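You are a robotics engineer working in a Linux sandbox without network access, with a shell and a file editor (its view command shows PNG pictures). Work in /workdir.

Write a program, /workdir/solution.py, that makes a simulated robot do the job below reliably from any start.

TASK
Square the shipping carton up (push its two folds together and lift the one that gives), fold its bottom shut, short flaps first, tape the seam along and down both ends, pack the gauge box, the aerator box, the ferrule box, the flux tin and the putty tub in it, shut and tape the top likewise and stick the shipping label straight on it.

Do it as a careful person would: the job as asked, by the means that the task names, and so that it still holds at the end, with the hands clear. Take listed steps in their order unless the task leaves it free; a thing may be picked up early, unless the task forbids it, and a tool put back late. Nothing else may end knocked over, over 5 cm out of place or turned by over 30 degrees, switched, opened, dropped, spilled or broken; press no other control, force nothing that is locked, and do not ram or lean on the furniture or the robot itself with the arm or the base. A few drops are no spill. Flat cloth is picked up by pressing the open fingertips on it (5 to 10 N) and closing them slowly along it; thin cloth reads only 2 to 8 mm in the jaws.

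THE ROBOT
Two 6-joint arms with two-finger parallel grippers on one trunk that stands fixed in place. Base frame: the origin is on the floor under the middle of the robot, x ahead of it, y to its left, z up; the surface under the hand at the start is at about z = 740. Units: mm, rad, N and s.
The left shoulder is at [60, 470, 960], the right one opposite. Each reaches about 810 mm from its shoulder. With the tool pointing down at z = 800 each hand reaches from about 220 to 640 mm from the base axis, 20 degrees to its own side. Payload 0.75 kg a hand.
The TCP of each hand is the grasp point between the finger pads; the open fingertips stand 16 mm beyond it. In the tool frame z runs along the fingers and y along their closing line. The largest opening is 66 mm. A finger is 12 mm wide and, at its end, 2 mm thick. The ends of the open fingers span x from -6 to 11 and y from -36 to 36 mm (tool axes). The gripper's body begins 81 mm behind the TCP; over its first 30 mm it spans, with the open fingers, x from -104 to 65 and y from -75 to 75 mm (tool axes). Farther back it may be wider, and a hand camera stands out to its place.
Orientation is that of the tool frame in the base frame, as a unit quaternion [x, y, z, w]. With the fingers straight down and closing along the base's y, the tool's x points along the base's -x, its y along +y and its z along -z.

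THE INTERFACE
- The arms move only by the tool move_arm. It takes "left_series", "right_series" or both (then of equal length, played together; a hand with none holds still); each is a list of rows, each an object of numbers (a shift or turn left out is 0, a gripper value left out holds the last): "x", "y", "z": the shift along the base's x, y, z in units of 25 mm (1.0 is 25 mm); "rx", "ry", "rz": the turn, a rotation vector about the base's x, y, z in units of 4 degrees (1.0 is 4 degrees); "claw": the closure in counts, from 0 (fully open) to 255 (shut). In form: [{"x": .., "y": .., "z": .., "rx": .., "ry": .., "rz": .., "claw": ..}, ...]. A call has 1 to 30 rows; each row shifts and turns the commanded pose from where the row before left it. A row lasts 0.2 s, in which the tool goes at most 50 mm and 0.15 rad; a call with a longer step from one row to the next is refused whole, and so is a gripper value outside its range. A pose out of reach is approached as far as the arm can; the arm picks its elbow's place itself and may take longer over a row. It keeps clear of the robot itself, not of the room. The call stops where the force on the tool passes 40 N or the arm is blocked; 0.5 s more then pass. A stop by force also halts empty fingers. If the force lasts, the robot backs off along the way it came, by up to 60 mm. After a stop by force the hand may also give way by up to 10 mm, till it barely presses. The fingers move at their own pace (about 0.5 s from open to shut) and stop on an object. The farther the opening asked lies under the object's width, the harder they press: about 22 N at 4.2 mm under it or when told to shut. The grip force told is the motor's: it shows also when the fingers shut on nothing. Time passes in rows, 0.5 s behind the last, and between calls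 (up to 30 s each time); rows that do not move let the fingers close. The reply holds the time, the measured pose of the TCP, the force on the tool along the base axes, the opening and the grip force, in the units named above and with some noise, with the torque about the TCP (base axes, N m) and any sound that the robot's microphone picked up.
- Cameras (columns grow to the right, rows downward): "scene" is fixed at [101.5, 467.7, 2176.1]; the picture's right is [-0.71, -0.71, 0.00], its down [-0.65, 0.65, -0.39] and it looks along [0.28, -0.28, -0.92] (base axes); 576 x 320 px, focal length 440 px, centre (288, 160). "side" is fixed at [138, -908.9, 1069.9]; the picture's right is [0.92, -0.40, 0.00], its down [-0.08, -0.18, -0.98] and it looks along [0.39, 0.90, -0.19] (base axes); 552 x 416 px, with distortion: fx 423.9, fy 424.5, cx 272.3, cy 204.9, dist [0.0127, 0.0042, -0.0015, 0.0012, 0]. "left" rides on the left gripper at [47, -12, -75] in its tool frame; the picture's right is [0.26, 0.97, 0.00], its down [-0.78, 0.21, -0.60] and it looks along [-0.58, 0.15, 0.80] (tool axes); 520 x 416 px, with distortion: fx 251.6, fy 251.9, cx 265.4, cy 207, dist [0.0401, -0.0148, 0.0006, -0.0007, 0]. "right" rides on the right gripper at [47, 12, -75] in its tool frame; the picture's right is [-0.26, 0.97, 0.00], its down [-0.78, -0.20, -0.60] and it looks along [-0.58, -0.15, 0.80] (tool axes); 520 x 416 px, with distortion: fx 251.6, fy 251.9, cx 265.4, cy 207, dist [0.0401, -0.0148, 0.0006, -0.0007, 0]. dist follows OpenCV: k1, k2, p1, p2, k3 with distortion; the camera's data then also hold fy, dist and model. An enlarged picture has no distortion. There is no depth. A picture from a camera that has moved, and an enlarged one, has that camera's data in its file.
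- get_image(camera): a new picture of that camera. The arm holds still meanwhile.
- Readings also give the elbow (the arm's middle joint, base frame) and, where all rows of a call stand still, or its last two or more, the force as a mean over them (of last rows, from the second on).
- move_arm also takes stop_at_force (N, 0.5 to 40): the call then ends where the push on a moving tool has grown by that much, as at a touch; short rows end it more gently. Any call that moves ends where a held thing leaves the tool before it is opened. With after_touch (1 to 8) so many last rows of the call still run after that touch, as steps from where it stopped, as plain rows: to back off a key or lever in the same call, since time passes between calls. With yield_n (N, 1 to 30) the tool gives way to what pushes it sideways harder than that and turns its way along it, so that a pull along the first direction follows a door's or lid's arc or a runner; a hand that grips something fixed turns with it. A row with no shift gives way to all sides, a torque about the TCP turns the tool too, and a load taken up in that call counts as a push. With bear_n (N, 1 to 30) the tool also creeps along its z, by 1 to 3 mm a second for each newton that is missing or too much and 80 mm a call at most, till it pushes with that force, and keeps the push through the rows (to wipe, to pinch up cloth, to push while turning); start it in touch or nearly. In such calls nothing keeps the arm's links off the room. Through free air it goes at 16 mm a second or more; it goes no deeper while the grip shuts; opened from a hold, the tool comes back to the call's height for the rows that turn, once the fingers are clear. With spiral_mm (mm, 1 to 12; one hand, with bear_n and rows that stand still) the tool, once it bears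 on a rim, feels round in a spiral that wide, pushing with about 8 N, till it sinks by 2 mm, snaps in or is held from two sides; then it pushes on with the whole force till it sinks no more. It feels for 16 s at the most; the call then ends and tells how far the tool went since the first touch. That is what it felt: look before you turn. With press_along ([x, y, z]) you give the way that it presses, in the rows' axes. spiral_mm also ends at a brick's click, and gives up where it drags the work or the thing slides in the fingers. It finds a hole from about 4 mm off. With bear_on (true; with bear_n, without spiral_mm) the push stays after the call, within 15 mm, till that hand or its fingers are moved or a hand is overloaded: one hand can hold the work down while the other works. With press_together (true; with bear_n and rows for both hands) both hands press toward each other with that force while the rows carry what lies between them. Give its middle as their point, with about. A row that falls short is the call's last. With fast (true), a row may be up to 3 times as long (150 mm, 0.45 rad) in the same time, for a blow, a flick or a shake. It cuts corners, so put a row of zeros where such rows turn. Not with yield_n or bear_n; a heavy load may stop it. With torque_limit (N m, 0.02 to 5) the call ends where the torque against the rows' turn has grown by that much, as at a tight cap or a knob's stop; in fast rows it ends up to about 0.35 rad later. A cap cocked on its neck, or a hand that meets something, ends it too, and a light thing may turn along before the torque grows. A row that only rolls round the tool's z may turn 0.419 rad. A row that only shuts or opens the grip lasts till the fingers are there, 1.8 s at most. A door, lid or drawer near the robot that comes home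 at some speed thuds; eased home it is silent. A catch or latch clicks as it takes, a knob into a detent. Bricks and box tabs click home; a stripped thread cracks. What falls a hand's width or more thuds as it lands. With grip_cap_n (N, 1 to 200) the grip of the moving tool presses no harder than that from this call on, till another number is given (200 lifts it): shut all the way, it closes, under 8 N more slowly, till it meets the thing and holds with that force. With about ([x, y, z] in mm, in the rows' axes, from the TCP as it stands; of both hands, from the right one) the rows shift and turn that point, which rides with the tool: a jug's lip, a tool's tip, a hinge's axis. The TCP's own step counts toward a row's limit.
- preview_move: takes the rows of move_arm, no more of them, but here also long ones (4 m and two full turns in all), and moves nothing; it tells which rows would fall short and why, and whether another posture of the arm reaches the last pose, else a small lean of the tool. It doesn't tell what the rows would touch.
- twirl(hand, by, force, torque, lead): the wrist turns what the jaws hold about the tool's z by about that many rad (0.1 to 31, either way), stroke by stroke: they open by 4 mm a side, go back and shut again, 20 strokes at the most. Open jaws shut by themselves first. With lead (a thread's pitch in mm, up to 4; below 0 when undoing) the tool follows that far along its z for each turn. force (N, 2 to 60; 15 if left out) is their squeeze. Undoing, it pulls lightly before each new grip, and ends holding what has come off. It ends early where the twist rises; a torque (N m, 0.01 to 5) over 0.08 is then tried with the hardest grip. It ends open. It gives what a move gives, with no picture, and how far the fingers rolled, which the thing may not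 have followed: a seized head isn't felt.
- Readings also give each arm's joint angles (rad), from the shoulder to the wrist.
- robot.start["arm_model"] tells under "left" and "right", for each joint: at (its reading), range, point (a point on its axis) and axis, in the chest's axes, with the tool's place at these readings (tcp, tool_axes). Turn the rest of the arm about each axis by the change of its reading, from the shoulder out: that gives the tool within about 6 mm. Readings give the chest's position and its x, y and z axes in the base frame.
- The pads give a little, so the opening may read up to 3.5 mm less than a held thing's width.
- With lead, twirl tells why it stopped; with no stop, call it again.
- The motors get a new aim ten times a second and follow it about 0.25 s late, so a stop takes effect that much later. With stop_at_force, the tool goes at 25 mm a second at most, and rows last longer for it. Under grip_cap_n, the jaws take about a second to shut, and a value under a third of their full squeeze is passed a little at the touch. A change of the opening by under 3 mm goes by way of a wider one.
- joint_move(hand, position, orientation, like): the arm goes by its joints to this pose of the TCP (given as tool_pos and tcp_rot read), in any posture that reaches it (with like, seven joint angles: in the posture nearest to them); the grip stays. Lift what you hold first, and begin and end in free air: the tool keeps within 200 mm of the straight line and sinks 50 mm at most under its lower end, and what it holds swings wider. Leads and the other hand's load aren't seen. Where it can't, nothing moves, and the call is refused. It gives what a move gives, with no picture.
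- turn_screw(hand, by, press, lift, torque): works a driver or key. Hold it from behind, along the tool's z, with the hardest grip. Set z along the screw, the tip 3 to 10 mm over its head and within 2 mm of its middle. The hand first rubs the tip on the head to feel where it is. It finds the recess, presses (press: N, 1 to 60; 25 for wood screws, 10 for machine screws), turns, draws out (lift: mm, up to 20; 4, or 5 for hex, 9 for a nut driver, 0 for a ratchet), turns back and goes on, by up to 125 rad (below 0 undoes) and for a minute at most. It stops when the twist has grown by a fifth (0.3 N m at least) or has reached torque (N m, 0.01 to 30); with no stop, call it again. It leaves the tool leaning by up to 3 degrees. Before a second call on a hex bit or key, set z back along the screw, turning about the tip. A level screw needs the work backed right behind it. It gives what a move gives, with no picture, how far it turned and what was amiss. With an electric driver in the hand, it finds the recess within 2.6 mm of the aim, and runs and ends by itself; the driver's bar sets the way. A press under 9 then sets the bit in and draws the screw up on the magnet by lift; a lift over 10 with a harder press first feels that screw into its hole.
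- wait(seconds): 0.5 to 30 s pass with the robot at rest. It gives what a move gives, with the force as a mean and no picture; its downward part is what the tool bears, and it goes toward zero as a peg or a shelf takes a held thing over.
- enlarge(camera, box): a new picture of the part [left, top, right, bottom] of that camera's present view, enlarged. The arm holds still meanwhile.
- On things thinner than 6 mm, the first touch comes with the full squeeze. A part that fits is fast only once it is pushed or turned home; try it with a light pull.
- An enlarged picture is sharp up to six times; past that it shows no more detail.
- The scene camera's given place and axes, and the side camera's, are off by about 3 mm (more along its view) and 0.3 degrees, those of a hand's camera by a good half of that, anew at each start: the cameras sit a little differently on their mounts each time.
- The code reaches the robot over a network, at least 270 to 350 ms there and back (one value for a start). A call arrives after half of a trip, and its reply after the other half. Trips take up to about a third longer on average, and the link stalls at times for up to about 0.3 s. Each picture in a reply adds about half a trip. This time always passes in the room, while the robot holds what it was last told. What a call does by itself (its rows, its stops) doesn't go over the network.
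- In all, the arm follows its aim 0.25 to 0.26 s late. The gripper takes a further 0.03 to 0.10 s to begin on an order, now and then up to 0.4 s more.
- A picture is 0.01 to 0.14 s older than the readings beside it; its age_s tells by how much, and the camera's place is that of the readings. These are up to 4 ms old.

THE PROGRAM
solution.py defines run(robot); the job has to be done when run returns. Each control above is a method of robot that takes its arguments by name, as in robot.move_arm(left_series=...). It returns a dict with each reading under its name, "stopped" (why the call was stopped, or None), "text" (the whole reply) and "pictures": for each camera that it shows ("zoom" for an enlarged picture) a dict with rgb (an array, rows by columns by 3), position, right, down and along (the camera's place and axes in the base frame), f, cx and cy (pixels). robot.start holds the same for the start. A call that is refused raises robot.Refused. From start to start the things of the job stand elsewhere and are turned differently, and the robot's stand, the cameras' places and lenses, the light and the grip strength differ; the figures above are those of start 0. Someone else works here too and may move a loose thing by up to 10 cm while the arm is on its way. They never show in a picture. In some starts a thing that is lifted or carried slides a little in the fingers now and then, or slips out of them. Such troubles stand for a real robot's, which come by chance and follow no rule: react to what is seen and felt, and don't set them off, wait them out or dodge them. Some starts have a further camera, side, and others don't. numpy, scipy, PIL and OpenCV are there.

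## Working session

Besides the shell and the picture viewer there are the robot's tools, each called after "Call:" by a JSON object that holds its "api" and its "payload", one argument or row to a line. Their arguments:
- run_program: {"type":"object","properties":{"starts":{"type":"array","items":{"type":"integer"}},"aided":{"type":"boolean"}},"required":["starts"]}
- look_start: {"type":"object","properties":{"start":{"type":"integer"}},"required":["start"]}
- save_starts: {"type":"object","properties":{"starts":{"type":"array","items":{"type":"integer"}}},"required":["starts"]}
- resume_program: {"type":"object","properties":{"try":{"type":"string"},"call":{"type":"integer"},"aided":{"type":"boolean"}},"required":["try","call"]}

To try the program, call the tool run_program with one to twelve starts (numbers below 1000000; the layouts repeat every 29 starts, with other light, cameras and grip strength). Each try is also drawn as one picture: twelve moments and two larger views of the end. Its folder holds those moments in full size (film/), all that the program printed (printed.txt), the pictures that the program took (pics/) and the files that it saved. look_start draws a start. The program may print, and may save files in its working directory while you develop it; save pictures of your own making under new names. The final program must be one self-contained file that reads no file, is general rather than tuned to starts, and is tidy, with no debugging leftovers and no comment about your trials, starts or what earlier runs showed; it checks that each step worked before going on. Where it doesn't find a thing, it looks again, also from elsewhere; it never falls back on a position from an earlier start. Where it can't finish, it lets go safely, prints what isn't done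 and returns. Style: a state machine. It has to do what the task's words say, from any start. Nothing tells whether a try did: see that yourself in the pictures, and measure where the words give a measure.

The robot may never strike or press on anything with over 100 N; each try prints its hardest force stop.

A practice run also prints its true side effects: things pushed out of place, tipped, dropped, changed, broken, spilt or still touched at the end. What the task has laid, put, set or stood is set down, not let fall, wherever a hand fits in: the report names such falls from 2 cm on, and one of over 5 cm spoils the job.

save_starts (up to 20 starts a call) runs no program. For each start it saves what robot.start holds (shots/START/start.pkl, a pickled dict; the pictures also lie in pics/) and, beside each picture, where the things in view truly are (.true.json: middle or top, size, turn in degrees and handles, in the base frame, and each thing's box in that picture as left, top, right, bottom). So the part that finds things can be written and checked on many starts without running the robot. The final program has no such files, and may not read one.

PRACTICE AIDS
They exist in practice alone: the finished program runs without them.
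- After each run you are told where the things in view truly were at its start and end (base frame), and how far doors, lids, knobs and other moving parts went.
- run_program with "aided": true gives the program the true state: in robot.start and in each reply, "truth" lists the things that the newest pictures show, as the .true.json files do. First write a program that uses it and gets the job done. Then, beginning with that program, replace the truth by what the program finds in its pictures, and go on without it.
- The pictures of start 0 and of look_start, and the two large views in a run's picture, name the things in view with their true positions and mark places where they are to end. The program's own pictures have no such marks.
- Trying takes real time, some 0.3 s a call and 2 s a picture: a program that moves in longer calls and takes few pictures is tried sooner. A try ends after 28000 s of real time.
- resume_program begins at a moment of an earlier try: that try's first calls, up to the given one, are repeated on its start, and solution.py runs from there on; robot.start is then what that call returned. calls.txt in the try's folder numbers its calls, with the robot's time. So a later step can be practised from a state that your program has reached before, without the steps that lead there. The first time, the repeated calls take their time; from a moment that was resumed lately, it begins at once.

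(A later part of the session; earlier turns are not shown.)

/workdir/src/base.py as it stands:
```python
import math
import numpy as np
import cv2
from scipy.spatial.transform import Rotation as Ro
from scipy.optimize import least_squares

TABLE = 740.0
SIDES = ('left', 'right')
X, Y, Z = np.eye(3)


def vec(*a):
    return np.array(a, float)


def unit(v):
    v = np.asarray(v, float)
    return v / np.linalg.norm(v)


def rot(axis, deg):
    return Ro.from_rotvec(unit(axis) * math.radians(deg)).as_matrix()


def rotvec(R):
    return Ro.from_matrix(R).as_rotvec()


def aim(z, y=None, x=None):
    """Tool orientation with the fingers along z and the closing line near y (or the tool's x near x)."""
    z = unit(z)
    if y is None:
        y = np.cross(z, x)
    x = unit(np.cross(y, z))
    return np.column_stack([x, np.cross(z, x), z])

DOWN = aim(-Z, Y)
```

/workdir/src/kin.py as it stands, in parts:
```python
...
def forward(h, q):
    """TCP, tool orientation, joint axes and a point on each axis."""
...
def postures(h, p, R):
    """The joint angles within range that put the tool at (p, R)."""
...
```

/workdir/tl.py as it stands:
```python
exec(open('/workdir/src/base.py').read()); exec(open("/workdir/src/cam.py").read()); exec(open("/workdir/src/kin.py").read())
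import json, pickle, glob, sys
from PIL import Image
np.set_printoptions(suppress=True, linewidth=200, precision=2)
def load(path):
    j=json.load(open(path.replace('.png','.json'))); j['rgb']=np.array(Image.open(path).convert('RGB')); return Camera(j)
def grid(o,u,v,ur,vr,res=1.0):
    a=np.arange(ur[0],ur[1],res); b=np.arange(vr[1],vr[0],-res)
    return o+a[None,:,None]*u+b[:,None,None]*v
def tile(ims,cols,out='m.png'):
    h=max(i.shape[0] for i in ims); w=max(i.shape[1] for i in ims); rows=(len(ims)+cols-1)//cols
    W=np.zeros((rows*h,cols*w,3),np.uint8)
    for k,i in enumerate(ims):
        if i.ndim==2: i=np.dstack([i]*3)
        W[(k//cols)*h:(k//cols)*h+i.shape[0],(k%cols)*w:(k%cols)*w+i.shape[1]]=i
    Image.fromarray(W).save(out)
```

View /workdir/m.png

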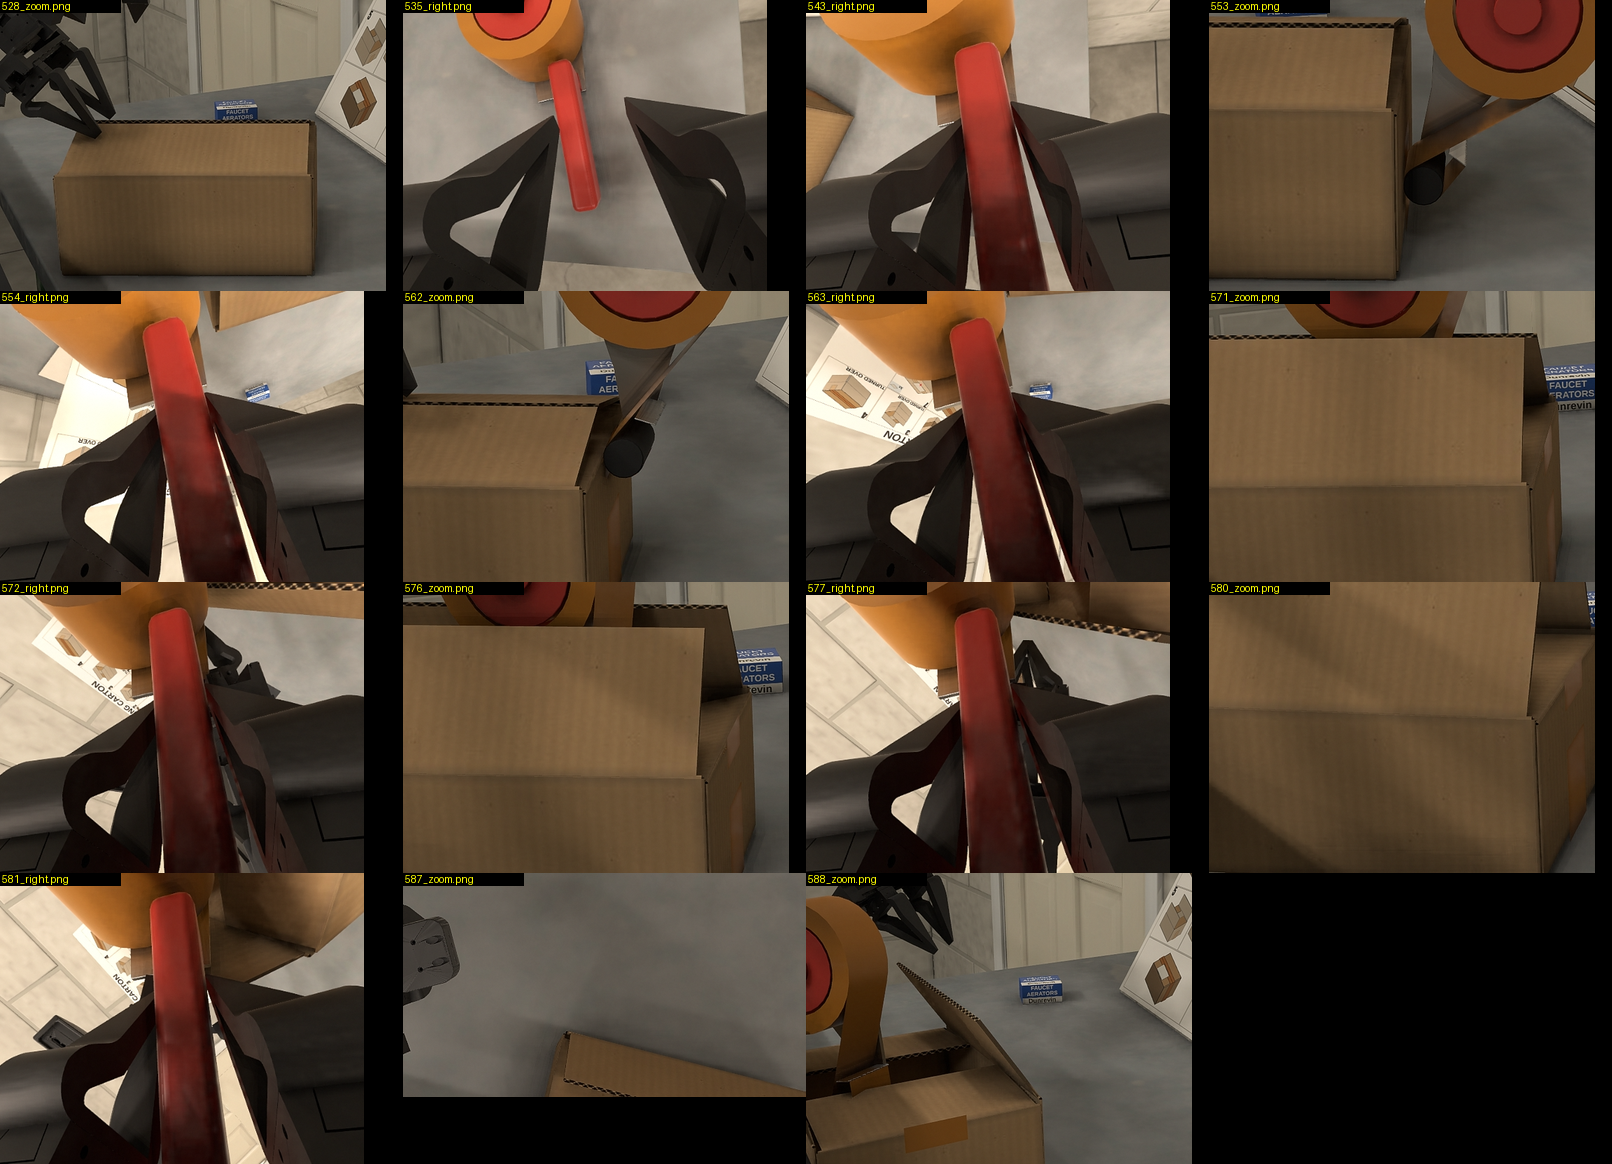

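```bash
cd /workdir; ls runs/036_start15; grep -A14 -m1 '^== 463' runs/036_start15/texts.txt | cut -c1-200; grep -A8 -m1 '^== 461' runs/035_start15/texts.txt | cut -c1-200; sed -n '425,464p' runs/035_start15/calls.txt | cut -c1-110 > /tmp/a; sed -n '425,464p' runs/036_start15/calls.txt | cut -c1-110 > /tmp/b; paste /tmp/a /tmp/b | cut -c1-220 | sed -n '8,20p'; grep -A22 -m1 '^== 438' runs/035_start15/texts.txt | cut -c1-250;  grep -A5 -m1 '^== 437' runs/035_start15/texts.txt | cut -c1-250; grep -A5 -m1 '^== 439' runs/035_start15/texts.txt | cut -c1-250
```

```text
calls.txt
film
film.png
log.pkl
marks.pkl
pics
printed.txt
solution.py
texts.txt
== 463 get_image
taken
{'stopped': None, 'taken': ''}
== 464 get_image
taken
{'stopped': None, 'taken': ''}
== 465 move_arm
t: 972.8
left_tool_pos: [309.5, -49.2, 877.8]
left_tcp_rot: [0.261, 0.882, -0.08, 0.385]
left_contact_force: [-0.4, -0.9, 7.8]
left_torque: [0.01, -0.08, -0.01]
left_gripper_width: 66.0
left_finger_force: 0.0
left_joint angles: [1.306, 0.583, 0.0, 1.559, 2.108, -0.658, -1.669]
== 461 move_arm
t: 970.2
left_tool_pos: [317.8, -49.6, 861.5]
left_tcp_rot: [0.26, 0.882, -0.081, 0.386]
left_contact_force: [-0.6, -1.7, 16.1]
left_torque: [0.28, -0.15, 0.32]
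left_gripper_width: 65.6
left_finger_force: 0.1
left_joint angles: [1.29, 0.62, 0.0, 1.555, 2.07, -0.63, -1.63]
432 891.0 s enlarge	432 890.6 s enlarge
433 893.0 s move_arm	433 892.6 s move_arm
434 894.5 s move_arm	434 894.1 s move_arm
435 896.0 s move_arm	435 895.7 s move_arm
436 896.5 s get_image	436 896.1 s get_image
437 898.5 s move_arm	437 898.2 s move_arm
438 900.2 s move_arm	438 899.7 s move_arm
439 900.6 s enlarge	439 900.1 s enlarge
440 913.6 s wait	440 913.1 s wait
441 916.9 s move_arm	441 916.4 s move_arm
442 917.4 s get_image	442 916.8 s get_image
443 920.3 s move_arm	443 919.8 s move_arm
444 921.6 s move_arm	444 921.0 s move_arm
== 438 move_arm
t: 900.2
left_tool_pos: [342.5, -17.9, 845.9]
left_tcp_rot: [0.263, 0.892, -0.066, 0.362]
left_contact_force: [0.7, 0.6, 1.6]
left_torque: [-0.04, 0.03, -0.08]
left_gripper_width: 9.7
left_finger_force: 0.1
left_joint angles: [1.211, 0.597, 0.0, 1.63, 2.098, -0.565, -1.689]
left_elbow: [136.1, 268.5, 1177.1]
right_tool_pos: [511.2, -140.9, 822.3]
right_tcp_rot: [-0.501, 0.844, 0.122, 0.144]
right_contact_force: [-3.4, -0.6, 2.1]
right_torque: [0.03, -0.11, 0.02]
right_gripper_width: 23.8
right_finger_force: 0.7
right_joint angles: [0.545, 0.691, 0.0, 1.386, 0.339, 0.796, -0.733]
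right_elbow: [264.9, -349.1, 1151.0]
right joints allow a turn about the tool's z of: [3.665, -2.269]
chest position: [-0.0, -0.1, 960.1]
chest axes: [[1.0, 0.0, 0.0002], [0.0, 1.0, 0.0], [-0.0002, 0.0, 1.0]]
stops so far: 1
stopped in row 3 (right hand): the held thing left the tool; the commanded pose is now the measured one
== 437 move_arm
t: 898.5
left_tool_pos: [343.1, -17.8, 846.2]
left_tcp_rot: [0.26, 0.893, -0.068, 0.362]
left_contact_force: [4.9, -3.2, 10.0]
left_torque: [-0.16, -0.12, -0.07]
== 439 enlarge
2.51 times; it has an f, cx and cy of its own
{'stopped': None, '2.51 times; it has an f, cx and cy of its own': ''}
== 440 wait
t: 913.6
left_tool_pos: [343.0, -18.4, 847.7]
```

```bash
cd /workdir
mkdir -p data; cp -r runs/036_start15/pics data/p036; ls runs | tr '\n' ' '; cat t2.py t4.py exp/e3.py; ls runs/*/log.pkl | wc -l
```

```text
003_start0 004_start0 005_start18 006_start18 007_start18 008_start15 008_start18 008_start7 009_start15 009_start18 009_start7 010_start15 010_start18 011_start15 011_start18 011_start7 012_start15 012_start18 012_start7 013_start15 013_start18 014_start15 015_start15 016_start15 016_start18 016_start7 017_start15 018_start15 019_start15 020_start15 021_start15 022_start15 023_start15 024_start15 025_start15 026_start15 027_start15 028_start15 029_start15 030_start15 031_start15 032_start15 033_start15 034_start15 035_start15 036_start15 from tl import *
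from scipy.ndimage import map_coordinates, gaussian_filter
import copy
log,am,truth=pickle.load(open(sys.argv[1]+'/log.pkl','rb'))
c=np.array(truth['shipping carton']['centre']); yaw=math.radians(truth['shipping carton']['yaw'])
u=vec(math.cos(yaw),math.sin(yaw),0); v=np.cross(Z,u); o=vec(c[0],c[1],0)
def top(a): return np.interp(a,[-120,50,290],[747.8,753.7,753.7])
def lines():
    L=[]
    for a in np.linspace(-108,278,40):
        if abs(a-50)<8: continue
        vE,vC=(136,50.7) if a>50 else (132.5,47)
        if a>50: L+= [(a,vE,0,1,0),(a,-vE,0,-1,0)]
        L+=[(a,vC,0,1,1),(a,-vC,0,1,1)]
    for b in np.linspace(-127,127,30):
        if abs(b)>55: L+=[(-116.5,b,-1,0,0),(286.5,b,1,0,0),(50,b,1,0,1)]
        elif abs(b)<43: L+=[(50,b,1,0,1),(-120,b,-1,0,0),(290,b,1,0,0)]
    L=np.array(L); P=o+L[:,:1]*u+L[:,1:2]*v+top(L[:,0])[:,None]*Z
    return P,L[:,2:3]*u+L[:,3:4]*v,L[:,4],L
def moved(cam,x):
    k=copy.copy(cam); k.p=cam.p+x[:3]; k.R=Ro.from_rotvec(x[3:6]/300).as_matrix()@cam.R; return k
def resid(k,q,P,N):
    d=k.ray(q); W=k.p+d*((P[:,2]-k.p[2])/d[:,2])[:,None]
    return ((W-P)*N).sum(1)
def fit(cam):
    im=cam.rgb.astype(float); lum=im.mean(2); chroma=gaussian_filter(im[...,0]-im[...,2],0.7); ll=np.log(gaussian_filter(lum,0.7)+5)
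    thr=np.median(lum[chroma>40])*0.56; dark=cv2.morphologyEx((lum<thr).astype(np.uint8),cv2.MORPH_OPEN,np.ones((9,9))); dark=cv2.dilate(dark,np.ones((9,9)))
    P,N,T,L=lines(); x=np.zeros(6)
    m=(chroma>0.42*lum).astype(np.float32); valid=1-dark
    G=grid(o+753*Z,u,v,(-200,370),(-220,220),5); A=((G-o)@u>-117)&((G-o)@u<287)&(abs((G-o)@v)<136)
    for s in (10,4):
        mm=gaussian_filter(m*valid,s)/(gaussian_filter(valid.astype(float),s)+1e-3); AA=gaussian_filter(A.astype(float),s*0.3)
        def res(x):
            px=moved(cam,x).pixel(G); w=map_coordinates(valid,[px[...,1],px[...,0]],order=0,cval=0)
            return np.r_[((map_coordinates(mm,[px[...,1],px[...,0]],order=1,mode='nearest')-AA)*w).ravel(),x*0.03]
        x=least_squares(res,x,diff_step=None,x_scale=1,jac=lambda x:np.column_stack([(res(x+e*.5)-res(x-e*.5)) for e in np.eye(6)])).x
    for rng in (14,10,6,4,3):
        k=moved(cam,x); s=np.arange(-rng-4,rng+4.1,0.5); px=k.pixel(P[:,None]+N[:,None]*s[None,:,None])
        f=lambda a,o=1,cv=0:map_coordinates(a,[px[...,1],px[...,0]],order=o,cval=cv)
        ok=f(valid,0).min(1)>0
        ok&=~((T==0)&(((k.p-P)*N).sum(1)>0))
        C=f(chroma); Lq=f(ll)
        sc=np.where(T[:,None]==0,(C[:,4:-12]-C[:,12:-4])/15+(C[:,7:-9]-C[:,9:-7])/10,(Lq[:,:-16]+Lq[:,16:]-2*Lq[:,8:-8])/0.05)
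        j=sc.argmax(1); ok&=sc.max(1)>1
        q=px[np.arange(len(P)),j+8][ok]
        x=least_squares(lambda x:resid(moved(cam,x),q,P[ok],N[ok]),x,loss='cauchy',f_scale=rng/6).x
    return moved(cam,x),(q,P[ok],N[ok])

data={'left':[],'right':[]}
for h,r,p in log:
    if h=='scene': continue
    cam=Camera(p)
    try: k,obs=fit(cam)
    except Exception as e: continue
    P=np.array(r[h+'_tool_pos']); R=Ro.from_quat(r[h+'_tcp_rot']).as_matrix(); q=np.array(r[h+'_joint angles'])[[0,1,3,4,5,6]]
    e=np.percentile(abs(resid(k,*obs)),80); dR=k.R@cam.R.T; Pt=k.p+dR@(P-cam.p)
    if e<1.5 and len(obs[0])>60 and np.linalg.norm(Pt-P)<30: cam.rgb=None; data[h].append((cam,obs,q,P,R,Pt-P,rotvec(dR)))
print({h:len(v) for h,v in data.items()})
pickle.dump(data,open(sys.argv[1]+'/cal.pkl','wb'))
import os; os.environ['OMP_NUM_THREADS']='1'; os.environ['OPENBLAS_NUM_THREADS']='1'
from tl import *
import copy
def resid(k,q,P,N):
    d=k.ray(q); W=k.p+d*((P[:,2]-k.p[2])/d[:,2])[:,None]
    return ((W-P)*N).sum(1)
def grav(h,q):
    P,R,A,O=forward(h,q); el=O[2]; w=O[3]
    ms=[(0.8,(O[0]+el)/2,1),(0.9,(el+w)/2,2),(0.9,w+R[:,2]*90,5)]
    return np.array([sum(m*A[i]@np.cross(c-O[i],-Z)*9.81e-3 for m,c,j in ms if j>=i) for i in range(6)])
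def info(d):
    cam,obs,q,P,R,dp,w=d
    def f(e):
        D=Ro.from_rotvec(e[3:]).as_matrix(); k=copy.copy(cam); k.p=P+e[:3]+D@(cam.p-P); k.R=D@cam.R; return resid(k,*obs)
    e=np.r_[dp,w]; st=np.array([.1]*3+[3e-4]*3)
    J=np.column_stack([(f(e+np.eye(6)[i]*st[i])-f(e))/st[i] for i in range(6)])/np.sqrt(len(obs[0]))
    return np.linalg.cholesky(J.T@J).T,e
def cols(h,d,mode):
    cam,obs,q,P,R=d[:5]; _,_,A,O=forward(h,q); g=grav(h,q); Jv=np.cross(A,P-O); r=math.radians(1)
    J=np.hstack([Jv,A]).T*r; C=[]; Z3=np.zeros((3,3))
    for m in mode:
        if m=='q': C.append(J)
        if m=='qrot': C.append(np.vstack([0*J[:3],J[3:]]))
        if m=='qpos': C.append(np.vstack([J[:3],0*J[3:]]))
        if m=='sag': C.append((J*g)[:,1:5])
        if m=='lash': C.append((J*np.tanh(g/0.05))[:,1:5])
        if m=='tcp': C.append(np.vstack([R,Z3]))
        if m=='base': C.append(np.vstack([np.eye(3),Z3]))
        if m=='trot': C.append(np.vstack([Z3,R*r]))
        if m=='brot': C.append(np.vstack([Z3,np.eye(3)*r]))
    return np.hstack(C)
for run in sorted(glob.glob('runs/008*')):
  data=pickle.load(open(run+'/cal.pkl','rb'))
  for h in SIDES:
    print(run,h); I=[info(d) for d in data[h]]
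    for mode in (('q','tcp'),('q','tcp','base','trot'),('qrot','tcp','base'),('qrot','qpos','tcp'),('q','sag','tcp','trot'),('q','lash','tcp','trot')):
        A=np.vstack([L@cols(h,d,mode) for d,(L,e) in zip(data[h],I)]); y=np.concatenate([L@e for L,e in I])
        x=np.linalg.solve(A.T@A+0.01*np.eye(A.shape[1]),A.T@y)
        print('  ',' '.join(mode),'rms %.2f'%np.sqrt(((A@x-y)**2).sum()/len(I)),x.round(1))
def run(robot):
    np.set_printoptions(suppress=True, linewidth=200)
    b = Bot(robot); log = []
    c = np.array(b.truth['shipping carton']['centre']); yaw = math.radians(b.truth['shipping carton']['yaw'])
    u = vec(math.cos(yaw), math.sin(yaw), 0); mid = c + 85 * u
    rng = np.random.default_rng(int(abs(c[1])))
    park = {'left': vec(250, 560, 1050), 'right': vec(250, -560, 1050)}
    b.path({h: [(park[h], DOWN)] for h in SIDES})
    log.append(('scene', b.r, b.pic('scene')))
    for h, sg in (('left', 1), ('right', -1)):
        k = 0
        while k < 18:
            R = Ro.random(random_state=rng).as_matrix()
            view = R @ unit([-0.4, 0, 1.0])
            if view[2] > -0.55 or R[2, 2] > 0.1: continue
            p = mid + vec(rng.uniform(-40, 40), sg * rng.uniform(-30, 80), 0) - view * rng.uniform(170, 330) - R @ vec(47, 0, -75) * 0.7
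            if p[2] < 880 or p[0] < 260 or p[0] > 560: continue
            qs = postures(h, p, R)
            if not qs or qs[0][2] < 0.6: continue
            q = qs[rng.integers(len(qs))]
            if abs(q[3]) > 2.2 or abs(q[4]) < 0.2: continue
            try:
                b.call('joint_move', hand=h, position=p.tolist(), orientation=Ro.from_matrix(R).as_quat().tolist(), like=np.insert(q, 2, 0).tolist())
            except robot.Refused as e:
                print('ref', str(e)[:60]); continue
            k += 1
            log.append((h, b.r, b.pic(h)))
        b.call('joint_move', hand=h, position=park[h].tolist(), orientation=[0, 1, 0, 0], like=np.insert(postures(h, park[h], DOWN)[0], 2, 0).tolist())
    pickle.dump((log, robot.start['arm_model'], b.truth), open('log.pkl', 'wb'))
41
```

```bash
cd /workdir; cat > t17.py <<'E'
from tl import *
def grav(h,q):
    P,R,A,O=forward(h,q); el=O[2]; w=O[3]
    ms=[(0.8,(O[0]+el)/2,1),(0.9,(el+w)/2,2),(0.9,w+R[:,2]*90,5)]
    return np.array([sum(m*A[i]@np.cross(c-O[i],-Z)*9.81e-3 for m,c,j in ms if j>=i) for i in range(6)])
for st in ('15','18','7'):
  for h in SIDES:
    D=[]
    for f in sorted(glob.glob(f'runs/0[1-3]*_start{st}/log.pkl')):
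        try: log=pickle.load(open(f,'rb'))
        except: continue
        if not isinstance(log,list): continue
        for e in log:
            if e[0]!=h or e[1] is None or len(e)<7: continue
            _,cmd,raw,q,qq,F,T=e
            a=postures(h,*cmd); c=postures(h,*raw)
            if not a or not c: continue
            qc=min(a,key=lambda k:np.abs(k-q).sum()); qr=min(c,key=lambda k:np.abs(k-q).sum())
            if abs(qr[4])<.3 or np.linalg.norm(np.array(qq[-1])-qq[0])<.25 or cmd[0][2]<930: continue
            qq=np.array(qq); play=np.zeros(6)
            for d in np.diff(qq,axis=0): play=np.clip(play+d/math.radians(.4),-1,1)
            D.append((np.degrees(qc-qr),play,grav(h,qr),np.degrees(qr-q)))
    if len(D)<8: continue
    E,Pl,G,dq=map(np.array,zip(*D)); print(st,h,len(D),'ik-read',np.median(dq,0),dq.std(0))
    for j in range(6):
        A=np.column_stack([Pl[:,j],G[:,j],np.ones(len(D))]); x=least_squares(lambda x:A@x-E[:,j],np.zeros(3),loss='soft_l1',f_scale=.1).x
        x2=least_squares(lambda x:A[:,:2]@x-E[:,j],np.zeros(2),loss='soft_l1',f_scale=.1).x
        print('  ',j,x.round(2),np.median(abs(A@x-E[:,j])).round(2),x2.round(3),np.median(abs(A[:,:2]@x2-E[:,j])).round(2),'g',G[:,j].mean().round(1),G[:,j].std().round(1))
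E
OMP_NUM_THREADS=1 python3 t17.py; grep -A22 -m1 'joint_move' runs/035_start15/texts.txt | grep -E 'right_(tool|joint)|t:|=='; grep -n joint_move runs/035_start15/calls.txt | tail -3
```

```text
15 left 115 ik-read [-0.01 -0.08  0.12  0.01 -0.05  0.04] [0.04 0.07 0.12 0.1  0.11 0.11]
   0 [ 0.32 -0.03 -0.1 ] 0.23 [0.34 0.  ] 0.25 g 0.0 0.0
   1 [ 0.72 -0.17  0.41] 0.22 [ 0.67 -0.12] 0.23 g 7.5 1.7
   2 [ 0.39  1.22 -5.49] 0.55 [ 0.49 -0.12] 0.46 g 4.2 0.3
   3 [ 0.2  -0.05  0.07] 0.18 [ 0.17 -0.1 ] 0.16 g -0.0 0.2
   4 [ 0.15 -0.7   0.06] 0.31 [ 0.17 -0.56] 0.31 g 0.2 0.3
   5 [ 0.32  0.   -0.03] 0.25 [ 0.33 -0.24] 0.23 g 0.0 0.0
15 right 166 ik-read [ 0.   -0.09  0.11  0.01 -0.04  0.04] [0.05 0.06 0.08 0.09 0.09 0.1 ]
   0 [ 0.27 -0.5   0.03] 0.14 [0.27 0.  ] 0.15 g 0.0 0.0
   1 [ 0.55 -0.15  0.25] 0.28 [ 0.55 -0.12] 0.29 g 6.1 2.1
   2 [ 0.57  0.47 -2.32] 0.52 [ 0.59 -0.13] 0.51 g 4.0 0.3
   3 [ 0.18 -1.17 -0.15] 0.35 [ 0.22 -0.9 ] 0.36 g -0.1 0.4
   4 [ 0.2  -0.69 -0.05] 0.24 [ 0.19 -0.75] 0.23 g 0.1 0.2
   5 [ 0.25 -0.   -0.11] 0.33 [0.25 0.  ] 0.33 g -0.0 0.0
18 left 11 ik-read [ 0.01 -0.07  0.11 -0.04 -0.04  0.05] [0.04 0.05 0.07 0.09 0.09 0.07]
   0 [ 0.27  0.   -0.12] 0.2 [0.31 0.  ] 0.22 g 0.0 0.0
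   1 [ 0.66 -0.55  2.95] 0.1 [ 0.59 -0.16] 0.15 g 7.8 0.6
   2 [ 0.21  1.14 -3.75] 0.78 [-0.11  0.1 ] 0.42 g 3.8 0.4
   3 [0.42 1.37 1.12] 0.2 [ 0.38 -0.69] 0.2 g -0.4 0.1
   4 [-0.09  0.35 -0.33] 0.26 [ 0.   -0.24] 0.32 g 0.2 0.2
   5 [ 1.4  -0.   -1.13] 0.24 [0.38 0.  ] 0.83 g -0.0 0.0
18 right 9 ik-read [-0.01 -0.09  0.08  0.02 -0.01  0.05] [0.04 0.04 0.06 0.07 0.06 0.08]
   0 [ 0.31  0.47 -0.1 ] 0.16 [0.37 0.  ] 0.08 g 0.0 0.0
   1 [ 0.75 -0.74  4.29] 0.27 [ 0.44 -0.16] 0.31 g 6.5 1.5
   2 [-0.14 -0.9   3.59] 0.21 [-0.05  0.07] 0.59 g 3.5 0.5
   3 [ 0.58 -5.16 -1.11] 0.33 [ 0.43 -2.42] 0.32 g -0.2 0.2
   4 [-0.24 -1.82 -0.14] 0.7 [-0.37 -1.81] 0.45 g -0.2 0.2
   5 [ 0.41  0.09 -0.75] 0.34 [0.35 0.  ] 0.84 g 0.0 0.0
== 421 joint_move
t: 874.7
left_tcp_rot: [0.769, 0.428, -0.407, 0.243]
right_tool_pos: [549.2, -157.7, 1045.7]
right_tcp_rot: [-0.508, 0.838, 0.121, 0.16]
right_joint angles: [0.48, 0.634, 0.0, 0.728, 0.262, 1.475, -0.599]
== 422 joint_move
408:408 844.4 s joint_move
421:421 874.7 s joint_move
422:422 878.6 s joint_move
```

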